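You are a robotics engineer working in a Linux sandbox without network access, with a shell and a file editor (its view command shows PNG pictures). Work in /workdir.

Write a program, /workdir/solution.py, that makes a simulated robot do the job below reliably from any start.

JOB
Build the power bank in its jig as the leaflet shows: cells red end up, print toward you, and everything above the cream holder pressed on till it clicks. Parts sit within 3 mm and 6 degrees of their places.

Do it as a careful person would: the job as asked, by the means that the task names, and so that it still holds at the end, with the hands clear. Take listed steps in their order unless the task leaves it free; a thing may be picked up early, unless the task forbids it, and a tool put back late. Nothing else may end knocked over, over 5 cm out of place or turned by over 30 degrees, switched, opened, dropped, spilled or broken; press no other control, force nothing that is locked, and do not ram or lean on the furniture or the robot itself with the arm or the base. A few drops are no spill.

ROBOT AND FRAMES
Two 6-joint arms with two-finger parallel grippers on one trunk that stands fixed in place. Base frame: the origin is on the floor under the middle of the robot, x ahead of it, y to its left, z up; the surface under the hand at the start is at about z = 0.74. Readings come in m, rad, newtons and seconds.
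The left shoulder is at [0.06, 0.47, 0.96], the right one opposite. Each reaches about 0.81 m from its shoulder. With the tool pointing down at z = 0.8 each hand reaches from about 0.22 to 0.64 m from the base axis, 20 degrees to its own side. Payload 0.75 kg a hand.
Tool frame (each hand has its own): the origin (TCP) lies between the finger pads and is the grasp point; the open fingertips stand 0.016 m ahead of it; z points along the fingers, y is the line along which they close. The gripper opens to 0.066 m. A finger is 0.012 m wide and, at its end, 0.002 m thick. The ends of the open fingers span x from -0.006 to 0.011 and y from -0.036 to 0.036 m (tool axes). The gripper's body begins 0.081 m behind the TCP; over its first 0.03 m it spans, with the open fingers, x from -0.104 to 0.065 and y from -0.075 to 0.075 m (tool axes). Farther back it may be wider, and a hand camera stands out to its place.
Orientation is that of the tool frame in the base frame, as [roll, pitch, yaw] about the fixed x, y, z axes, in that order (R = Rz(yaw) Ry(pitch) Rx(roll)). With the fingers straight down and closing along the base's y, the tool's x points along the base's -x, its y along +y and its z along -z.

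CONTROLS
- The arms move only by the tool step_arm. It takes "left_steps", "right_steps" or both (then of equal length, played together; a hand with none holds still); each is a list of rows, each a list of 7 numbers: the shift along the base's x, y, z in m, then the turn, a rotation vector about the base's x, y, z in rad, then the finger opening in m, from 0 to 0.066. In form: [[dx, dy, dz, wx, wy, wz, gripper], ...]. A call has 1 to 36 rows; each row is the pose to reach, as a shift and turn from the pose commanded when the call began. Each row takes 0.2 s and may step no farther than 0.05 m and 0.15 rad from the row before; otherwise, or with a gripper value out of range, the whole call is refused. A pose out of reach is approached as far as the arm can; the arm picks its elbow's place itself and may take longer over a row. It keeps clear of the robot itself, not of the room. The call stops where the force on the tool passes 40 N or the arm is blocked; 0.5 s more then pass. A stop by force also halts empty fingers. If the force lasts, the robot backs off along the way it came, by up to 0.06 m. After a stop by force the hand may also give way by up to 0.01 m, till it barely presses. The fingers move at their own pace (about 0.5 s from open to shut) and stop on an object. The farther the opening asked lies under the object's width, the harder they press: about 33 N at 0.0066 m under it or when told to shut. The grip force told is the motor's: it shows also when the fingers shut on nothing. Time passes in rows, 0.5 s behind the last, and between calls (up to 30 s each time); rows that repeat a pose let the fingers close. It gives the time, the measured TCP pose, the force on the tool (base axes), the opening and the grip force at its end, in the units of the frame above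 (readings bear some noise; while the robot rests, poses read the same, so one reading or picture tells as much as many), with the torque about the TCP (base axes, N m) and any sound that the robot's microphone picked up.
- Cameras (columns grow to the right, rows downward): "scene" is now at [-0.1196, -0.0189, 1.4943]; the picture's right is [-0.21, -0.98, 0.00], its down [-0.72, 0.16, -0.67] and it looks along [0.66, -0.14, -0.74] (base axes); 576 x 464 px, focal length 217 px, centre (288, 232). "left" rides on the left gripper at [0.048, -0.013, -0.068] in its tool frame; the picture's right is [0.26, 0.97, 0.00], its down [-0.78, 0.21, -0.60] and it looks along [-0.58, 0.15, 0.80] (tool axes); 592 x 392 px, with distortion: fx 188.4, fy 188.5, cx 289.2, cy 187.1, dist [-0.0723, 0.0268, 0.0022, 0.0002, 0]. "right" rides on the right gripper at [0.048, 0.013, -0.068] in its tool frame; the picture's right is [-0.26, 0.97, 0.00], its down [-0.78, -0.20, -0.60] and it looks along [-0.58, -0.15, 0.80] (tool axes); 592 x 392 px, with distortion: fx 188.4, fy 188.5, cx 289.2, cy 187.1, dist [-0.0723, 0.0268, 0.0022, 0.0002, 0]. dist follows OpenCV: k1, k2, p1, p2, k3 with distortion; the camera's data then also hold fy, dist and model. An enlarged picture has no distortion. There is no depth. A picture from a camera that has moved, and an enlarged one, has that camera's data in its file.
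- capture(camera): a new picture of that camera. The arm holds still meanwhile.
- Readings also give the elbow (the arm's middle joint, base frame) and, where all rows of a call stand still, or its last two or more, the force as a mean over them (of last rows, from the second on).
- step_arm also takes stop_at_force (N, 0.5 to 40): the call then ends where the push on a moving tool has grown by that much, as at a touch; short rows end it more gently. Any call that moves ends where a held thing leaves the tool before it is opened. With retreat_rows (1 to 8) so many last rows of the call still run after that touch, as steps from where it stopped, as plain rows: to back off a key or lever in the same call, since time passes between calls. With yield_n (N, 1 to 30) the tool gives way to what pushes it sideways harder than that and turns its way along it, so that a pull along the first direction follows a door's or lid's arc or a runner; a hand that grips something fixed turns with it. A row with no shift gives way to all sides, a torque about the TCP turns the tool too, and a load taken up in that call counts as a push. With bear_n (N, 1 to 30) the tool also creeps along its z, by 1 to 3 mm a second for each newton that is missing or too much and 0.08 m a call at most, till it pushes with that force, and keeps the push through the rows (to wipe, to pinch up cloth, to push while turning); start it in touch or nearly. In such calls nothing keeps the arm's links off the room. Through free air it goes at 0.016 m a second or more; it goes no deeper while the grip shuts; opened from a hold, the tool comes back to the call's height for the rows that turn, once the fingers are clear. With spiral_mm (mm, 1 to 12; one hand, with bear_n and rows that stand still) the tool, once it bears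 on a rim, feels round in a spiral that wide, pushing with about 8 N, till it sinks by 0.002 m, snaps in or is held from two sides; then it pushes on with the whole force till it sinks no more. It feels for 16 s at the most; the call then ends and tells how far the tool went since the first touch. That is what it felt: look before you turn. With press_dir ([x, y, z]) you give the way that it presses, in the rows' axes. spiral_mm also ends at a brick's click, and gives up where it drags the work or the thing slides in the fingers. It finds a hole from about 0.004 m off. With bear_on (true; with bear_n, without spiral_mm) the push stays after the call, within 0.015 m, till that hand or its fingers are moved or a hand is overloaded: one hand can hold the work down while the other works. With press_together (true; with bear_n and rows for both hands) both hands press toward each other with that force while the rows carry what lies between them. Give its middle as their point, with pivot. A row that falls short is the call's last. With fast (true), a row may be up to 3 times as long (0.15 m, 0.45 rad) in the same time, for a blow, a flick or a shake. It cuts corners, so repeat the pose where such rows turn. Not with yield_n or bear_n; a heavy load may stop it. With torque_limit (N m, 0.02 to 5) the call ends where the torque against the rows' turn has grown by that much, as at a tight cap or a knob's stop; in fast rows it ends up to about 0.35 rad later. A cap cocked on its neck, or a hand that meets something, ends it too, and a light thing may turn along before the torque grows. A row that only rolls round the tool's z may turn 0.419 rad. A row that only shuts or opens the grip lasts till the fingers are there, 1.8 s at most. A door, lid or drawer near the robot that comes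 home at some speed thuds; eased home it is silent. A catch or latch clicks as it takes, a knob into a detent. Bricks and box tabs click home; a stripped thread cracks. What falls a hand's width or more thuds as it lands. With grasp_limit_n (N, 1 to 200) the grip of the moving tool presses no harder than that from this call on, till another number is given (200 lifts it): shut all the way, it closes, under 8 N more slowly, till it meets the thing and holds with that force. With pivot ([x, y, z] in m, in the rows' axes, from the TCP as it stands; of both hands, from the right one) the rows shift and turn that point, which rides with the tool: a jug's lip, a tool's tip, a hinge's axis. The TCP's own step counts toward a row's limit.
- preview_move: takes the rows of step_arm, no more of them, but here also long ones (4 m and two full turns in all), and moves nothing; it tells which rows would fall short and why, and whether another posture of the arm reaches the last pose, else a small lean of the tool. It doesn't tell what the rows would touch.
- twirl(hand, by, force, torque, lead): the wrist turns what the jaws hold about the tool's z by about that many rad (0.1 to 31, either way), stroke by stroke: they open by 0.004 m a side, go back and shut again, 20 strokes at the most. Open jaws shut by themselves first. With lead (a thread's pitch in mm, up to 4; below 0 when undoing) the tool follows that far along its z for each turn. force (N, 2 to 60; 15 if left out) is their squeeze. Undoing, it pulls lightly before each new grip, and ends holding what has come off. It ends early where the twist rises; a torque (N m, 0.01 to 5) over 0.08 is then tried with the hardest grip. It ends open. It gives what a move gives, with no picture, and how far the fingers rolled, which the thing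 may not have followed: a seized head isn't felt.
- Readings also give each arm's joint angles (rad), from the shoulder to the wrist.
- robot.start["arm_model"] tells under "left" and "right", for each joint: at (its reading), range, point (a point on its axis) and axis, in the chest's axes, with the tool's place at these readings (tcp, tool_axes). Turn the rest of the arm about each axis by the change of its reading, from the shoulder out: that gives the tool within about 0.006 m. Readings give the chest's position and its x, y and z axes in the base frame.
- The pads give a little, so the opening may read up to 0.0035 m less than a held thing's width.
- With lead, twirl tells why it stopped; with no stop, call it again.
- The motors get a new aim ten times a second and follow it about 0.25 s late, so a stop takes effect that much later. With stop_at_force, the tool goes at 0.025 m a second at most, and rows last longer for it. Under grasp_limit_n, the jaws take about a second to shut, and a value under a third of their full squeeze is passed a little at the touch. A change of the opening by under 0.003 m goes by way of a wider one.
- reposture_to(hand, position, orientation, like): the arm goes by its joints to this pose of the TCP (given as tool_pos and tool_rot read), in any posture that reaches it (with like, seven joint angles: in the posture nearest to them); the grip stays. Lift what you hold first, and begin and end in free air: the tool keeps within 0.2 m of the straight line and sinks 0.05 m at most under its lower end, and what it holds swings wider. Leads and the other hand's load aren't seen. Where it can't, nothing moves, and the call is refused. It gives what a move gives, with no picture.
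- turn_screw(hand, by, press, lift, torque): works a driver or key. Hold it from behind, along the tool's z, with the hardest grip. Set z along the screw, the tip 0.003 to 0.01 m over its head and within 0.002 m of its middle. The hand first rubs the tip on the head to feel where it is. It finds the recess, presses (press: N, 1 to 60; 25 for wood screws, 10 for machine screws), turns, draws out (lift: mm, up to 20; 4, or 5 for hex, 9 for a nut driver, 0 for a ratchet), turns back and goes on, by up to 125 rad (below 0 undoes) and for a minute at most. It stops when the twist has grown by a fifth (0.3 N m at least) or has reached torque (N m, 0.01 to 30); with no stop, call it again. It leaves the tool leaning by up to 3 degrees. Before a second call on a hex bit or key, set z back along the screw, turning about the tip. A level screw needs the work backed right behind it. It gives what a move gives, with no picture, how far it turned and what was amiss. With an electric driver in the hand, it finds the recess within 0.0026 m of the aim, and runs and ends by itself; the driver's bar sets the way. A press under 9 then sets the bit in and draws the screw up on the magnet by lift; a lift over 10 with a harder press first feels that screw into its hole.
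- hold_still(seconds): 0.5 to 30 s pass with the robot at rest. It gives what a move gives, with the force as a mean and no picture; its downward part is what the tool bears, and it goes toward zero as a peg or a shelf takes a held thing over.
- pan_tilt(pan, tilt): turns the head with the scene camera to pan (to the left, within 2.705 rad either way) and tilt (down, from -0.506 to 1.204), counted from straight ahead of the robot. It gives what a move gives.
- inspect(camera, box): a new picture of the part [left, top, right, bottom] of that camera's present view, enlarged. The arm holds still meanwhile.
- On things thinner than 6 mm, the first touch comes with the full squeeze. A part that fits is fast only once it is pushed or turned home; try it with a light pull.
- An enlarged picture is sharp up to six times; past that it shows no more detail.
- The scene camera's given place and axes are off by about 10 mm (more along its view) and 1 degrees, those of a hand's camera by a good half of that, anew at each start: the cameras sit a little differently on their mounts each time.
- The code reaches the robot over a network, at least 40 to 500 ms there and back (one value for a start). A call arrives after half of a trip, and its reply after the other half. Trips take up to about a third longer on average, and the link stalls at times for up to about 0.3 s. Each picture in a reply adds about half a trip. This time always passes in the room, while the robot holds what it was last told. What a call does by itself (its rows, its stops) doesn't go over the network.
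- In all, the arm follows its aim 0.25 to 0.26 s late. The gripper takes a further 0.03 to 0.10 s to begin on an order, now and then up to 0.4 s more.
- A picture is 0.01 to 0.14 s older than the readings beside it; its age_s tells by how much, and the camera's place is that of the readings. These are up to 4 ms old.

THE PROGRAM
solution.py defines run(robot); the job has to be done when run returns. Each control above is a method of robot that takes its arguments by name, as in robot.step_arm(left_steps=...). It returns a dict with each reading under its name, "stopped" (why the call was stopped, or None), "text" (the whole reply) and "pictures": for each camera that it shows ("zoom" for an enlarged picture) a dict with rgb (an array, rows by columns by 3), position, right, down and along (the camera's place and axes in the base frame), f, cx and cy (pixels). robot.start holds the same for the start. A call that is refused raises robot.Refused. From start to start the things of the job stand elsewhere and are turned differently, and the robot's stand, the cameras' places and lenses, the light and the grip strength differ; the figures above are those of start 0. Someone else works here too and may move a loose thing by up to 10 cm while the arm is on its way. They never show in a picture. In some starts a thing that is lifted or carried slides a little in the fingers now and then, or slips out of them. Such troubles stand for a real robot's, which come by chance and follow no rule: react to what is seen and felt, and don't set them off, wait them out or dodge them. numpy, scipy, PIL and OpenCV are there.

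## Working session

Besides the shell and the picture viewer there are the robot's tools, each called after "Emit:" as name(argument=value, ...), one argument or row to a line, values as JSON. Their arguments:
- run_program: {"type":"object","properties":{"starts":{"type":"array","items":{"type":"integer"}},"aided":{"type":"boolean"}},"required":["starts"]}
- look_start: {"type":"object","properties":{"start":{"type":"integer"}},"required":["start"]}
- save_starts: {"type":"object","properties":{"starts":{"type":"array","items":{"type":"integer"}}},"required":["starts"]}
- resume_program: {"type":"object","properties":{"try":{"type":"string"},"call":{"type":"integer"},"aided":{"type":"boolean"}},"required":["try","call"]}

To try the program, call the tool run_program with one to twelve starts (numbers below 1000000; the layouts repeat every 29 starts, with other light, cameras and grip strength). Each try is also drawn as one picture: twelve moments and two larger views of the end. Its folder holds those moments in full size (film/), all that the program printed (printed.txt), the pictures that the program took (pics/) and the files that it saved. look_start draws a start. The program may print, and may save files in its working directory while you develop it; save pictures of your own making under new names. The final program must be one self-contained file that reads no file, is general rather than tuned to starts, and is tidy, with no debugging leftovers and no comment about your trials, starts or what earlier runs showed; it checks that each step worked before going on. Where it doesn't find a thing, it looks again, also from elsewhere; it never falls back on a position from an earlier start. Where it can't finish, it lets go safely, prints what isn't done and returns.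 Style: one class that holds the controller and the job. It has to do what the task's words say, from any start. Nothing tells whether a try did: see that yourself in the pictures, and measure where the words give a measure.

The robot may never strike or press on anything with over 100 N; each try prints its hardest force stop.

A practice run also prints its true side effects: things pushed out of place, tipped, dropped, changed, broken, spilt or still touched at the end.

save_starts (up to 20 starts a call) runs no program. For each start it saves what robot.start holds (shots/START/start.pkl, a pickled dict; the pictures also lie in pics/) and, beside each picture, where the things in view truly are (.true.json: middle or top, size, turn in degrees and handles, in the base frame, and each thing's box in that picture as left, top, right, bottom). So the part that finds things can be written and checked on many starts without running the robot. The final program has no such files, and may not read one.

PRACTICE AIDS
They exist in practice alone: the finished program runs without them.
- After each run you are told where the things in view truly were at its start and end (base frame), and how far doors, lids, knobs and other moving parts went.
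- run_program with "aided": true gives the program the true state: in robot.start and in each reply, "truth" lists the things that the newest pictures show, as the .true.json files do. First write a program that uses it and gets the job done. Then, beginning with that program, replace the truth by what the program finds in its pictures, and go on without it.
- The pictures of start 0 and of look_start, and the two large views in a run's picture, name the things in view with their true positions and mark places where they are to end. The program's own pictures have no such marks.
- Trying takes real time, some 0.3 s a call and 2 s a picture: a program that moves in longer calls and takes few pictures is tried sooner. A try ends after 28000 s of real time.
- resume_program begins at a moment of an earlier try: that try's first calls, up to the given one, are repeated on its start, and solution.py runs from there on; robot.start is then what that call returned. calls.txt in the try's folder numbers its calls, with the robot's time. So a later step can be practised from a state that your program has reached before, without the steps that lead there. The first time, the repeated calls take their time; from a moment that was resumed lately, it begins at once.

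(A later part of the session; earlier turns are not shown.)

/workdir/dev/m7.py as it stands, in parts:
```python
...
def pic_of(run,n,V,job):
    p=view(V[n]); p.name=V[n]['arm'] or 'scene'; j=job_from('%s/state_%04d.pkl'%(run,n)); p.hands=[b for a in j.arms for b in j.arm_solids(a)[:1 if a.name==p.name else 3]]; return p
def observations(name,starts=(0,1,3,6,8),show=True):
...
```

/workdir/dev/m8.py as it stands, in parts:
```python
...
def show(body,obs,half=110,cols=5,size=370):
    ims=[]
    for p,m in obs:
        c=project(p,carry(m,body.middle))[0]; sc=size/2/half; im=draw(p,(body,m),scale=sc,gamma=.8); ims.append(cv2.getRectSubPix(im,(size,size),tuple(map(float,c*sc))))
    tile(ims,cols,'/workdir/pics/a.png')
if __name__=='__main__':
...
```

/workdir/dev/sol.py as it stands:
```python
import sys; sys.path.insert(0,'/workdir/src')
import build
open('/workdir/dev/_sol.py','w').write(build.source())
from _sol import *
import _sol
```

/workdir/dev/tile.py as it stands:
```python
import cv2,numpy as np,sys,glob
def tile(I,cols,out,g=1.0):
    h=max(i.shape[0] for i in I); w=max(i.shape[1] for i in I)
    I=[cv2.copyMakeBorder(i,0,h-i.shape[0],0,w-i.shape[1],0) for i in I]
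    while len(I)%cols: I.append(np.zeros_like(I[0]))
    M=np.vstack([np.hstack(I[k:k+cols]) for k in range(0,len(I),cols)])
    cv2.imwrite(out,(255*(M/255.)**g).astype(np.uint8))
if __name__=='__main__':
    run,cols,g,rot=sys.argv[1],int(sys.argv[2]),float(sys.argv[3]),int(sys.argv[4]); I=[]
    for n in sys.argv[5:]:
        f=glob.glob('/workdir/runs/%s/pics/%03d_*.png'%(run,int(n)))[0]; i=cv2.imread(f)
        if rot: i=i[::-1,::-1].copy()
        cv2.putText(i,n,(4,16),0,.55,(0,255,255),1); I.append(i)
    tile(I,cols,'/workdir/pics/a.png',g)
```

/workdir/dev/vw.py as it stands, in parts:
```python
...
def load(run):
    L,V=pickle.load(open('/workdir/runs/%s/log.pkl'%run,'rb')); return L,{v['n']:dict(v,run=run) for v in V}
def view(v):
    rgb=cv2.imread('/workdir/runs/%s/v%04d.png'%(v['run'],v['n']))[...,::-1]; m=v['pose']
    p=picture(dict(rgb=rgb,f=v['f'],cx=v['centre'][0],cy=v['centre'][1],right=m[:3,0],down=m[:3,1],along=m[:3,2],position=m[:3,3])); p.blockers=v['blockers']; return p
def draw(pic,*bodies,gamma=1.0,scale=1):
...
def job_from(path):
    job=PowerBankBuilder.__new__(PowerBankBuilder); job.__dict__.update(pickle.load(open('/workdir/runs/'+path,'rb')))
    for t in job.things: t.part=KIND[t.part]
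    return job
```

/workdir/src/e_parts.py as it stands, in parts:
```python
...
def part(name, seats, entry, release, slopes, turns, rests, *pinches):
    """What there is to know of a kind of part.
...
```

```bash
cd /workdir/runs; sed -n 150,175p 027_start0/printed.txt | cut -c1-150; echo ----; grep -v "^     \(scene\|right\|left\)\|^$" 027_start1/printed.txt | grep -v " far \| near \|REFUSED" | cut -c1-150 | sed -n 14,150p
```

```text
   seated [-0.  -0.1  0.4  2.3 -0.7  6.6]
   press tilt 25 roll 0 touch [-1.1  0.4 -0.2]
    F 6 [-0.  -0.1 -0.3] [7.9, 6.5, 11.4]
    F 12 [ 0.1 -0.3 -0.5] [6.1, 4.4, 16.5]
    F 18 [ 0.1 -0.9 -0.7] [12.0, 8.1, 20.0]
    F 24 [-0.1 -1.7 -0.5] [4.3, 2.3, 25.1]
    F 30 [ 0.3 -4.2 -0.5] [-4.7, -5.1, 30.5]
   277 stack right 0.75/432 [-0.   0.7 -0. ] [-2.  1. -1.] sd [0.2 0.2 0.2] [2. 2. 2.]
   277   thing 0.83/111 [-0.1  0.   0.2] [10. -2.  5.] sd [0.3 0.4 0.5] [14.  5.  4.]
   seated [-0.1  0.   0.4 10.1 -1.6  4.7]
   press tilt 33 roll 0 touch [-1.2  0.9  0.7]
    F 6 [-0.2  0.4 -0.4] [0.0, 0.0, 7.4]
    F 12 [-0.1 -1.2 -0.6] [-2.9, -1.5, 12.8]
    F 18 [-0.2 -2.6 -0.6] [4.7, 5.5, 19.3]
    F 24 [-0.3 -3.4 -0.8] [13.4, 12.2, 24.7]
    F 30 [-0.2 -5.3 -0.7] [4.4, 3.9, 29.4]
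   293 stack right 0.65/473 [0.1 0.1 0.4] [-0.  1.  0.] sd [0.1 0.2 0.2] [2. 2. 2.]
   293   thing 0.87/112 [-0.3  0.2 -0.1] [ 9. -2.  5.] sd [0.2 0.4 0.4] [13.  4.  4.]
   seated [-0.3  0.2  0.1  9.1 -2.4  4.9]
   press tilt 25 roll 0 touch [-1.2  0.1 -0.1]
    F 6 [-0.  -0.  -0.2] [4.9, 2.8, 9.8]
    F 12 [ 0.3 -1.6 -0.3] [-2.1, -0.9, 14.2]
    F 18 [ 0.4 -1.9 -0.5] [14.7, 11.2, 21.2]
    F 24 [ 0.  -2.6 -0.6] [14.5, 10.7, 25.7]
    F 30 [ 0.2 -3.3 -0.8] [6.9, 5.6, 29.7]
   305 stack right 0.75/446 [ 0.2 -0.  -0.1] [-1. -0. -0.] sd [0.2 0.2 0.2] [2. 2. 2.]
----
   113 at  [ 1.1 -0.3  0.4] [ 3. -3.  4.] 
   opening 38.6 for 39.8
   116 in hand 0.92/300 [ 1.2 -0.4  0.4] [0. 7. 4.] sd [0.1 0.1 0.2] [3. 4. 2.]
  move right seat 1.1
   120 stack right 0.00/0 [0. 0. 0.] [0. 0. 0.] sd [1.2 1.2 1.2] [5. 5. 5.]
   120   thing 0.93/300 [-0.1  0.1  0. ] [ 1.  1. -1.] sd [0.7 0.7 0.7] [6. 5. 5.]
   peck 0 [0. 0.] 0.7 [-1.7  0.2 20. ] [0.2 0.2 3.7] [-2. -2. -1.] [-12.2, -12.2, 1.8] 
   sunk [ 0.9  0.3 -0.5] [ 0. -1.  0.] [2.9, 1.4, 3.8] 
   129 stack right 0.70/43 [-0.8 -0.  -0.8] [-1. -2.  0.] sd [0.2 0.2 0.8] [3. 4. 2.]
   129   thing 0.94/344 [-0.4  0.7  0.3] [ 2.  2. -0.] sd [0.2 0.2 0.8] [5. 5. 3.]
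   seated [-0.4  0.7  0.3  1.7  2.  -0.1]
== rail [ 0. 22. 57.] call 129 real 293
   examined rail 1.69 [ 0.4 -0.4  1.2  9.5 -8.6  0.4] tilt 2
  chart [6.9 9.9]
  pick left 11.0 [ 1.414  0.    16.086] 0.012
   142 at  [ 0.2 -0.4  0.6] [-1.  0. -3.] 
   opening 10.7 for 12.0
   145 in hand 0.86/86 [-0.8 -0.1  0.5] [ 1. -2.  5.] sd [0.5 0.4 0.2] [10. 10.  2.]
  move left pass 10.9
   151 in hand 0.79/87 [-0.9 -0.1 -0.1] [-8. -2. 10.] sd [0.6 0.3 0.2] [15.  3.  3.]
   157 at  [ 0.9  0.2 -0.5] [3. 5. 1.] 
   opening 11.1 for 12.0
   161 in hand 0.86/87 [-0.   2.1 -0.3] [-44.  -1.  11.] sd [0.3 0.5 0.5] [25.  5.  4.]
  move right seat 7.9
   166 stack right 0.89/280 [ 0.1  0.2 -0.5] [-2.  2.  0.] sd [0.3 0.2 0.3] [3. 3. 2.]
   166   thing 0.86/90 [0.3 0.2 0.1] [ 2. -4. -4.] sd [0.4 0.3 0.5] [14.  5.  2.]
   peck 0 [0. 0.] 0.9 [-2.4  0.4 10.4] [ 1.1 -0.2  1.1] [ 3.  6. -2.] [-16.5, -5.9, 4.4] 
   sunk [ 1.4 -0.   1.2] [ 1.  5. -1.] [-16.9, -6.5, 4.6] 
    F 6 [ 2.6 -1.5 -9.5] [4.0, 2.5, 10.2]
    F 12 [  4.8  -1.8 -13.8] [-7.4, 2.6, 17.3]
    F 18 [  7.1  -1.5 -17.1] [0.4, 8.1, 27.4]
  STOPPED 175 stopped in row 3 (right hand): the force on the tool passed its limit at 40 N (the readings are from after the stop); the commanded pose
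    F 24 [  7.2  -1.3 -13. ] [-17.3, -6.7, 2.2]
   179 stack right 0.34/300 [1.  1.4 0.3] [-1.  1.  2.] sd [0.5 0.3 0.6] [5. 5. 4.]
   179   thing 0.87/95 [-0.7  1.2 -8. ] [-99. -11.  13.] sd [0.6 0.6 1.4] [20.  9.  5.]
   seated [ -0.7   1.2  -6.  -99.5 -11.2  13.4]
   press tilt 49 roll 0 touch [ 0.6  0.5 -1. ]
    F 6 [ 0.5 -2.4 -5.9] [-1.6, -1.7, 8.3]
    F 12 [ 1.1 -3.1 -6. ] [8.9, 6.5, 12.5]
    F 18 [ 1.7 -3.7 -6.2] [10.8, 6.7, 16.7]
    F 24 [ 2.  -4.2 -6.7] [6.9, 4.4, 22.6]
    F 30 [ 2.6 -5.2 -6.2] [15.7, 12.1, 26.9]
   192 stack right 0.32/182 [1.8 1.3 2.3] [-1.  1. -0.] sd [0.3 0.5 0.2] [5. 4. 4.]
   192   thing 0.42/92 [ 0.1  0.2 -6.2] [-119.    1.   -4.] sd [0.6 0.6 1.2] [13. 12. 23.]
   seated [0. 0. 0. 0. 0. 0.]
   press tilt 33 roll 0 touch [-1.6  1.7  0.9]
    F 6 [  4.8  -4.9 -15.1] [1.3, 1.2, 3.8]
    F 12 [  7.8  -7.5 -19.9] [-9.9, -6.0, 8.2]
    F 18 [  8.   -7.6 -20.4] [-0.6, 0.5, 11.6]
    F 24 [  8.5  -7.6 -20.6] [6.1, 5.1, 16.6]
    F 30 [  9.   -7.6 -21. ] [6.0, 5.3, 20.6]
   209 stack right 0.81/200 [ 1.5 -1.6  0.9] [-3. -1.  2.] sd [0.2 0.3 0.2] [3. 2. 2.]
   209   thing 0.33/122 [-0.7 -0.2 -5.3] [ 13. -10. -13.] sd [0.3 0.5 0.4] [18.  9. 11.]
   seated [0. 0. 0. 0. 0. 0.]
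   press tilt 41 roll 0 touch [-0.   0.1 -3.9]
    F 6 [ 3.3 -2.7 -9.4] [8.1, 5.0, 5.8]
    F 12 [ 3.7 -3.2 -9.5] [-3.6, -3.5, 10.2]
    F 18 [ 3.9 -3.4 -9.5] [11.5, 9.1, 13.5]
    F 24 [ 4.3 -4.2 -9.3] [4.3, 3.6, 17.7]
    F 30 [ 4.3 -4.4 -9.4] [9.8, 9.5, 23.7]
   224 stack right 0.88/194 [ 0.6 -0.3 -0.3] [-2. -1.  0.] sd [0.1 0.3 0.2] [3. 2. 2.]
   224   thing 0.41/92 [ 1.  -1.2 -7.3] [17. -1. -5.] sd [0.3 0.4 0.3] [15.  9. 14.]
   seated [0. 0. 0. 0. 0. 0.]
   press tilt 33 roll 0 touch [ 0.5  0.7 -4.2]
    F 6 [  4.8  -4.9 -15. ] [4.3, 1.6, 2.9]
    F 12 [  5.8  -4.1 -16.4] [12.6, 8.6, 7.9]
    F 18 [  6.   -4.2 -16.8] [4.9, 3.4, 11.0]
    F 24 [  6.1  -4.4 -16.8] [14.8, 9.9, 13.6]
  STOPPED 237 stopped in row 4 (right hand): the force on the tool passed its limit at 40 N (the readings are from after the stop); the commanded pose
    F 30 [  6.4  -4.6 -15.2] [-9.1, -5.0, 0.4]
   240 stack right 0.81/184 [-1.8  0.5  0.1] [ 2. -4. 11.] sd [0.2 0.3 0.2] [3. 2. 2.]
   240   thing 0.30/124 [-0.6 -0.1  4.4] [-5. 12. -3.] sd [0.4 0.5 0.5] [16. 10. 11.]
   seated [0. 0. 0. 0. 0. 0.]
== rail [  0. -22.  57.] call 240 real 518
   examined rail 1.48 [ -0.2  -0.3  -0.1 -10.1   0.2  -2.6] tilt 91
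  chart [2.1 5.1]
  pick right 12.9 [40.482 -1.932 16.7  ] 0.0088
   259 at  [ 0.8  0.2 -1.4] [ 5.  5. -2.] 
   opening 7.3 for 8.8
   262 in hand 0.81/60 [ 1.4 -0.3  1.1] [  9.   0. -13.] sd [0.1 0.1 0.9] [12. 26.  4.]
  move right pass 8.7
   266 in hand 0.82/71 [-1.2 -1.4  2.9] [ 17. -66.  -0.] sd [0.6 0.4 0.4] [12. 21. 15.]
   279 at  [-1.  -0.5 -0.9] [ 3.  1. -2.] 
   opening 7.3 for 8.8
   283 in hand 0.82/107 [-0.2  0.   0.4] [-19.  -2. -32.] sd [0.6 0.2 0.2] [ 7. 13.  7.]
  move left pass 5.4
   287 in hand 0.83/87 [-1.1 -0.6  1.9] [10. 46.  3.] sd [0.5 0.1 0.4] [11.  9.  7.]
   295 at  [ 0.2 -0.5 -1.2] [-1.  1. -1.] 
   opening 11.0 for 12.0
   299 in hand 0.90/81 [ 0.1  0.1 -0.9] [-7. -2. -8.] sd [0.5 0.3 0.5] [15. 12.  8.]
  move right seat 2.7
   307 stack right 0.60/241 [ 1.7 -1.3  0.1] [-1. -2. 12.] sd [0.3 0.3 0.3] [4. 4. 2.]
   307   thing 0.86/78 [-0.6 -0.2  0. ] [1. 8. 1.] sd [0.3 0.3 0.5] [13.  5.  3.]
   peck 0 [0. 0.] 0.8 [-1.6  0.6 10.2] [ 1.2 -0.7  1.9] [ 3.  5. -0.] [-16.6, -7.6, 3.9] 
   sunk [ 1.4 -0.7  1.9] [3. 4. 1.] [-15.9, -7.3, 4.6] 
  SOUND 313 heard snap
    F 6 [ 1.8 -0.1 -3.2] [-1.4, 0.8, 12.8]
    F 12 [ 3.2  0.9 -5.2] [3.9, 6.0, 21.8]
    F 18 [  9.9   0.3 -17.7] [0.7, 8.5, 25.4]
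    F 24 [ 12.1   2.7 -20.5] [5.0, 13.4, 33.5]
  SOUND 317 heard pop
   320 stack right 0.35/315 [0.2 0.9 0.9] [ 3.  3. -7.] sd [0.3 0.3 0.3] [4. 4. 2.]
   320   thing 0.69/94 [-1.   0.3 -6.1] [ 31.  -6. -51.] sd [0.6 0.6 1.3] [23.  9.  6.]
   seated [ -1.    0.3  -6.1  30.7  -6.  -50.5]
   press tilt 33 roll 0 touch [-0.4  0.4 -1.9]
    F 6 [ 0.4 -1.1 -2.1] [1.3, 2.2, 7.9]
    F 12 [ 1.2 -1.9 -3.7] [4.1, 3.5, 13.6]
    F 18 [ 2.1 -5.7 -6.1] [0.8, 2.7, 19.7]
    F 24 [  2.3 -11.3 -11.4] [0.5, 3.9, 24.9]
    F 30 [ 20.8 -33.2 -68.9] [-7.0, -2.4, 8.3]
   335 stack right 0.18/284 [ 0.4 -1.9 -1.6] [-2. -1.  1.] sd [0.3 0.3 0.3] [4. 4. 4.]
   335   thing 0.43/63 [0.4 0.4 0.1] [-76.   9.   5.] sd [0.6 0.6 1.1] [17.  9. 15.]
   seated [0. 0. 0. 0. 0. 0.]
   press tilt 25 roll 0 touch [-1.1  0.  -3.9]
    F 6 [  6.3  -5.1 -14.6] [3.1, 2.6, 2.3]
    F 12 [  9.2  -6.1 -18.4] [3.7, 3.1, 7.2]
    F 18 [ 11.1  -7.9 -21.2] [3.3, 2.7, 11.3]
    F 24 [ 13.2 -11.7 -26.8] [8.1, 6.4, 15.6]
    F 30 [ 13.6 -13.5 -27.4] [-3.7, -1.1, 20.3]
   349 stack right 0.70/298 [-1.5  0.7 -0. ] [  4.   6. -13.] sd [0.2 0.2 0.3] [2. 3. 2.]
   349   thing 0.26/93 [-1.5 -0.9 -8.9] [ 13. -33. -30.] sd [0.4 0.5 0.5] [20.  9.  9.]
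   seated [0. 0. 0. 0. 0. 0.]
   press tilt 33 roll 0 touch [ 0.9  0.5 -3.1]
    F 6 [  6.   -6.  -17.8] [-0.7, -1.9, 2.5]
    F 12 [  7.   -7.4 -20.2] [-2.1, -2.2, 7.9]
    F 18 [  7.6  -8.3 -21.2] [2.6, 2.1, 11.9]
    F 24 [  8.7 -13.3 -23.4] [-1.7, -1.0, 18.8]
    F 30 [  9.3 -15.5 -26.9] [11.7, 9.7, 24.1]
   361 stack right 0.71/411 [-0.5 -0.3  0. ] [ 3. -2. -1.] sd [0.1 0.2 0.2] [2. 2. 3.]
   361   thing 0.32/94 [ 1.3 -0.8 -6.6] [ -2.  -5. -11.] sd [0.2 0.4 0.4] [15.  9. 11.]
   seated [0. 0. 0. 0. 0. 0.]
   press tilt 25 roll 0 touch [-0.7 -0.5 -2.9]
    F 6 [  6.5  -6.4 -16. ] [-3.2, -2.0, 3.1]
    F 12 [ 10.3  -6.8 -20.6] [-2.7, -1.5, 6.4]
    F 18 [ 10.8  -8.7 -22.4] [10.5, 7.6, 12.7]
    F 24 [ 11.9 -11.4 -26.2] [-4.0, 0.4, 15.7]
    F 30 [ 12.3 -12.3 -26.7] [4.8, 5.0, 20.6]
```

```bash
cd /workdir/runs; grep -v "^     \(scene\|right\|left\)\|^$" 027_start7/printed.txt | grep -v " far \| near \|REFUSED" | cut -c1-150 | sed -n 4,110p
```

```text
== holder [ 0.  0. 56.] call 46 real 88
   examined holder 1.82 [ 1.3 -4.4  4.  -3.3 -4.4 -3.1] tilt 0
  chart [0.6 6.2]
  pick left 6.7 [ 0.   0.  12.5] 0.039799999999999995
   77 at  [-0.  -0.6  0.2] [-6.  1. -1.] 
   opening 39.0 for 39.8
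   80 in hand 0.90/348 [ 0.2  0.9 -0.2] [-2.  0. -1.] sd [0.1 0.1 0.2] [4. 3. 1.]
  move left rest 6.1
   84 down  [-0.   0.4 -0.8] [ 1. -1. -5.] 
  pick right 3.0 [ 0.    -0.707 12.793] 0.039799999999999995
   95 at  [ 0.8 -0.7 -0.2] [-5. -0.  1.] 
   opening 39.0 for 39.8
   98 in hand 0.88/310 [ 0.2 -0.6 -0.1] [-0.  1.  1.] sd [0.1 0.1 0.2] [4. 4. 2.]
  move right seat 1.0
   102 stack right 0.98/14 [0.  1.3 0. ] [ 1.  0. -2.] sd [1.2 0.2 1.2] [5. 5. 3.]
   102   thing 0.93/306 [ 0.2  0.  -0.1] [ 1. -3. -1.] sd [0.7 0.3 0.7] [6. 5. 4.]
   peck 0 [0. 0.] 1.3 [-1.1  0.7 19.2] [-0.2  0.4  4.1] [-2. -2. -2.] [-10.9, -11.1, 2.5] 
   sunk [-0.2  0.5 -0. ] [-0. -5.  0.] [-5.7, -4.6, 5.9] 
   111 stack right 0.59/77 [ 0.5 -2.1 -0. ] [ 3.  3. -2.] sd [0.2 0.2 0.8] [3. 4. 2.]
   111   thing 0.96/339 [ 0.4  0.9 -0.5] [-2. -2.  4.] sd [0.2 0.2 0.8] [5. 5. 3.]
   seated [ 0.4  0.9 -0.5 -1.5 -2.3  3.8]
== rail [ 0. 22. 57.] call 111 real 230
   examined rail 1.74 [-0.2  0.2 -0.   3.6  7.9 -1. ] tilt 3
  chart [ 9.1 12.1]
  pick left 15.2 [-24.586   0.     16.086] 0.012
   127 at  [-0.2  0.2 -1. ] [-3. -5. -2.] 
   opening 11.0 for 12.0
   130 in hand 0.81/83 [-0.1 -0.4 -0.2] [ 1.  1. -7.] sd [0.2 0.7 0.2] [ 2. 11.  2.]
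  move left pass 13.3
   134 in hand 0.83/83 [-0.7 -0.6 -0.3] [2. 1. 6.] sd [0.7 0.2 0.3] [10.  3.  3.]
   140 at  [-0.  -0.3  0.6] [ 2.  2. -3.] 
   opening 11.1 for 12.0
   144 in hand 0.94/60 [-0.1  0.8 -1.3] [-22. -11.   7.] sd [0.4 0.6 0.5] [29. 10.  5.]
  move right seat 8.1
   148 stack right 0.89/294 [-0.3  2.8  3.7] [ 1.  7. -3.] sd [0.2 0.2 0.3] [3. 3. 1.]
   148   thing 0.89/59 [-0.1  0.3  0.4] [-0. -0. -5.] sd [0.3 0.3 0.5] [14.  9.  2.]
   peck 0 [0. 0.] 1.0 [-1.2  0.1 12.3] [ 0.6 -0.6 -1.9] [ 3.  7. -1.] [6.3, 3.2, 3.1] 
   sunk [ 0.1  0.1 -3. ] [5. 0. 1.] [-6.0, -2.2, 1.0] 
    F 6 [ 2.6 -0.7 -5.5] [3.3, 3.9, 7.3]
    F 12 [ 4.4 -0.6 -9.7] [0.0, 4.1, 10.0]
    F 18 [ 19.4   1.1 -14.5] [-6.4, 0.0, 19.6]
    F 24 [ 34.1   3.5 -20.1] [-0.6, 2.8, 29.3]
   159 stack right 0.80/299 [-6.4 -3.3  0.7] [-0.  7.  8.] sd [0.4 0.3 0.4] [4. 4. 2.]
   159   thing 0.81/70 [-0.3  0.3 -0.3] [-20.  15.   3.] sd [0.4 0.4 0.8] [21.  7.  3.]
   seated [ -0.3   0.3  -0.3 -19.8  15.2   3.2]
   press tilt 41 roll 0 touch [-0.6  0.9 -0. ]
    F 6 [  2.7  -7.  -13.1] [-10.5, -8.6, 6.4]
    F 12 [  2.4  -6.6 -13.4] [-1.3, -3.1, 10.7]
    F 18 [  2.5  -7.1 -13.6] [16.9, 11.7, 16.0]
    F 24 [  3.4  -7.9 -14. ] [4.7, 2.5, 21.1]
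    F 30 [  3.8  -9.4 -13.4] [14.8, 11.1, 24.1]
   172 stack right 0.35/200 [ 1.1  1.5 -0.5] [-0.  2. -2.] sd [0.3 0.4 0.3] [5. 4. 4.]
   172   thing 0.88/87 [ 0.2  0.1 -9.6] [-114.   18.  -14.] sd [0.6 0.6 1.2] [11.  7.  8.]
   seated [   0.2    0.1   -9.6 -114.1   17.6  -13.6]
   press tilt 33 roll 0 touch [-0.6  0.6 -0.9]
    F 6 [-0.2  0.  -1.3] [-7.2, -6.5, 6.6]
    F 12 [-0.2  0.1 -2. ] [13.3, 7.8, 11.0]
    F 18 [ 0.2 -0.5 -2.3] [5.5, 3.3, 15.8]
    F 24 [ 0.8 -0.9 -3. ] [10.7, 5.2, 19.2]
    F 30 [ 1.6 -1.8 -2.8] [9.5, 5.0, 25.5]
   188 stack right 0.33/206 [1.2 1.  1.5] [-1.  2. -3.] sd [0.3 0.4 0.3] [5. 4. 3.]
   188   thing 0.82/91 [ 0.5 -0.1 -7.7] [-115.   19.  -14.] sd [0.6 0.6 1.2] [12.  7.  8.]
   seated [   0.5   -0.1   -7.7 -115.2   18.6  -14.3]
   press tilt 41 roll 0 touch [ 0.6  0.7 -2.8]
    F 6 [ 5.5  2.2 -2.6] [-5.4, -5.7, 7.1]
    F 12 [13.3  5.9 -5.2] [11.7, 7.4, 13.2]
    F 18 [21.3  8.7 -9.1] [3.0, -1.6, 14.6]
    F 24 [ 21.5   8.3 -10.1] [4.3, -0.5, 16.9]
    F 30 [ 21.4   8.2 -10.7] [17.2, 7.9, 20.6]
   205 stack right 0.36/173 [ 0.3  1.4 -0.6] [-1.  1. -2.] sd [0.3 0.4 0.3] [5. 4. 4.]
   205   thing 0.86/88 [-0.2 -0.  -9.5] [-126.   14.    9.] sd [0.6 0.6 1.2] [11.  7.  7.]
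   seated [  -0.2   -0.    -9.5 -126.3   13.7    9.1]
   press tilt 33 roll 0 touch [ 0.7  1.  -1. ]
    F 6 [-0.   0.1 -1.4] [8.2, 5.8, 6.3]
    F 12 [11.3  4.8 -4.8] [8.8, 4.0, 12.0]
    F 18 [17.3  4.2 -6.2] [0.7, -3.7, 17.3]
    F 24 [ 27.8   4.9 -17.5] [16.0, 6.9, 18.9]
    F 30 [ 39.5 -17.  -61.3] [5.0, -2.6, 15.2]
   221 stack right 0.12/224 [ 2.8  1.5 -1. ] [-0.  1.  1.] sd [0.6 0.8 0.6] [4. 4. 5.]
   221   thing 0.34/18 [-0.7 -0.2  5.2] [ -0.   3. -15.] sd [0.6 0.7 1.3] [25. 15. 22.]
   seated [0. 0. 0. 0. 0. 0.]
== rail [  0. -22.  57.] call 221 real 455
   gone display 0.17
   examined rail 1.52 [ -0.3   1.   -4.8 276.5 -68.3  -1.9] tilt 80
  chart [2.9 5.9]
  pick left 8.0 [-41.   -2.   16.7] 0.0088
   261 at  [ 0.7 -0.8 -0.6] [-2. -3. -0.] 
   opening 7.6 for 8.8
   264 in hand 0.80/50 [-0.1  0.1 -0.5] [-31.   5.  -4.] sd [0.5 0.1 0.5] [14.  6.  3.]
  move left pass 6.8
   268 in hand 0.80/51 [-0.5 -0.5  1.5] [ -7. -15.   2.] sd [0.5 0.1 0.4] [ 8. 12.  6.]
   274 at  [ 0.8  0.1 -1. ] [ 3. -0. -4.] 
   opening 11.1 for 12.0
   278 in hand 0.79/60 [-0.5  0.7 -1.1] [-14. -12.   8.] sd [0.6 0.5 0.5] [20. 26. 10.]
  move right seat 1.5
   282 stack right 0.18/303 [ 0.9 -4.3 -1.7] [-0. -0. -0.] sd [0.5 0.3 0.6] [5. 5. 4.]
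   282   thing 0.95/60 [ 0.1  0.4 -0.1] [ 3. -1. -8.] sd [0.7 0.7 0.7] [14.  9.  5.]
   peck 0 [0. 0.] 0.4 [-1.9 -0.3 10.4] [ 1.5  0.4 -1.1] [3. 4. 0.] [6.7, 1.5, 4.8] 
   sunk [ 0.8  1.2 -0.6] [-0. -1.  1.] [-13.7, -7.5, 1.5] 
    F 6 [ 5.2  1.5 -6. ] [-1.7, 0.3, 6.4]
    F 12 [ 26.2   2.  -24.1] [-7.6, -4.9, 11.4]
    F 18 [ 35.6   2.  -33.5] [3.9, 2.3, 16.1]
    F 24 [ 39.6   1.4 -38.2] [10.3, 8.2, 22.3]
   294 stack right 0.09/306 [-0.6  0.5  1. ] [ 0. -0. -1.] sd [0.6 0.4 0.7] [5. 5. 4.]
   294   thing 0.20/72 [-0.2 -0.  -1.5] [ 0. -6. 19.] sd [0.6 0.6 1.6] [27. 24.  7.]
   seated [0. 0. 0. 0. 0. 0.]
   press tilt 33 roll 0 touch [-1.7  1.2 -2.1]
```

```bash
cd /workdir/dev; export OMP_NUM_THREADS=1; cat > lk.py <<'E'
"""lk.py run cols scale n n n : views with the believed things drawn in"""
from vw import *
import os
run,cols,sc=sys.argv[1],int(sys.argv[2]),float(sys.argv[3]); L,V=load(run); ims=[]; ns=sorted(V)
for a in sys.argv[4:]:
    plain=a.endswith('p'); n=int(a.rstrip('p')); n=min(ns,key=lambda k:abs(k-n)); p=view(V[n]); nxt=[k for k in ns if k>n]
    job=job_from('%s/state_%04d.pkl'%(run,n))
    im=draw(p,*([] if plain else [(t.part.shape,t.pose) for t in job.things]),gamma=.75,scale=sc); cv2.putText(im,'%d %s'%(n,V[n]['arm']),(4,16),0,.55,(0,255,255),1); ims.append(im)
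tile(ims,cols,'/workdir/pics/a.png')
E
rm ../pics/a.png; python3 lk.py 027_start7 3 1 405 408 410 456 458 508; python3 - <<'E'
from vw import *
L,V=load('027_start7')
for e in L:
    if 409<=e['n']<=417 and 'refused' not in e: print(e['n'],e['call'],e['left_tool_pos'],e['left_force'],e['right_tool_pos'],e['right_force'],e['left_joint angles'])
print([e['text'] for e in L if e.get('heard')][:1]); print(set(e.get('heard') for e in L))
E
```

```text
409 step_arm [0.2962, 0.066, 0.8816] [-3.6, 3.7, 4.2] [0.2652, 0.0243, 0.8759] [0.9, 1.5, -2.8] [0.698, 0.592, 0.0, 2.203, 2.18, 1.302, -1.045]Traceback (most recent call last):
  File "<stdin>", line 4, in <module>
KeyError: 'left_tool_pos'
```

View /workdir/pics/a.png

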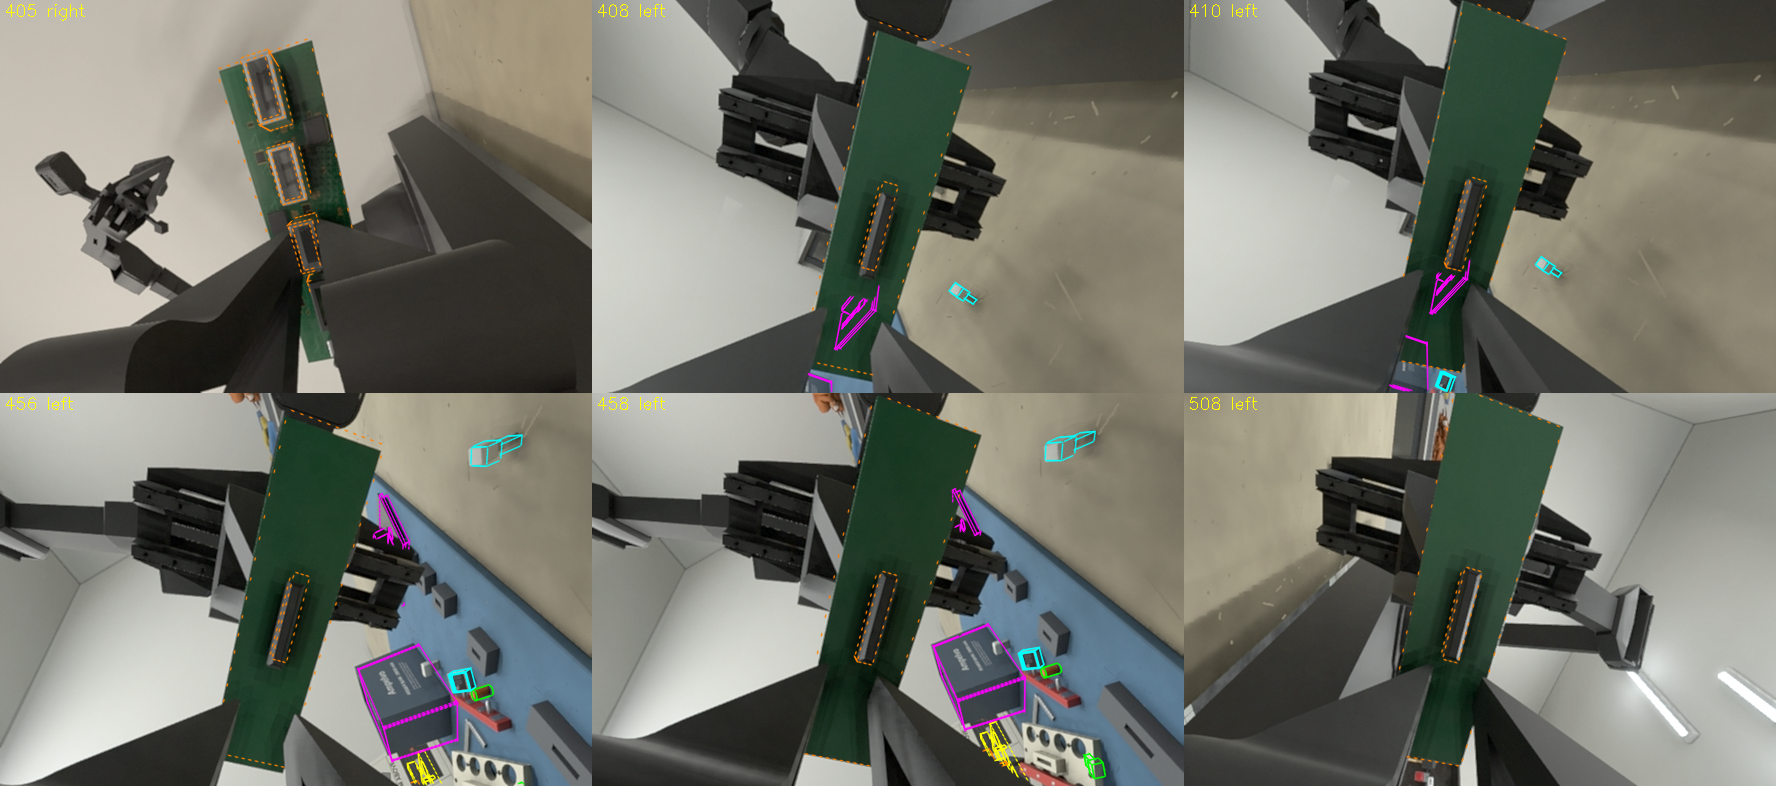

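```bash
cd /workdir; wc -l src/*.py; nproc; free -g
```

```text
    82 src/a_pose.py
   200 src/b_shapes.py
     9 src/build.py
   195 src/c_vision.py
   148 src/c_zcolour.py
   120 src/d_arm.py
   132 src/e_parts.py
   351 src/f_job.py
   118 src/g_plan.py
   296 src/h_handle.py
   148 src/i_survey.py
    54 src/j_job.py
  1853 total
2
               total        used        free      shared  buff/cache   available
Mem:               3           0           3           0           0           3
Swap:              0           0           0
```

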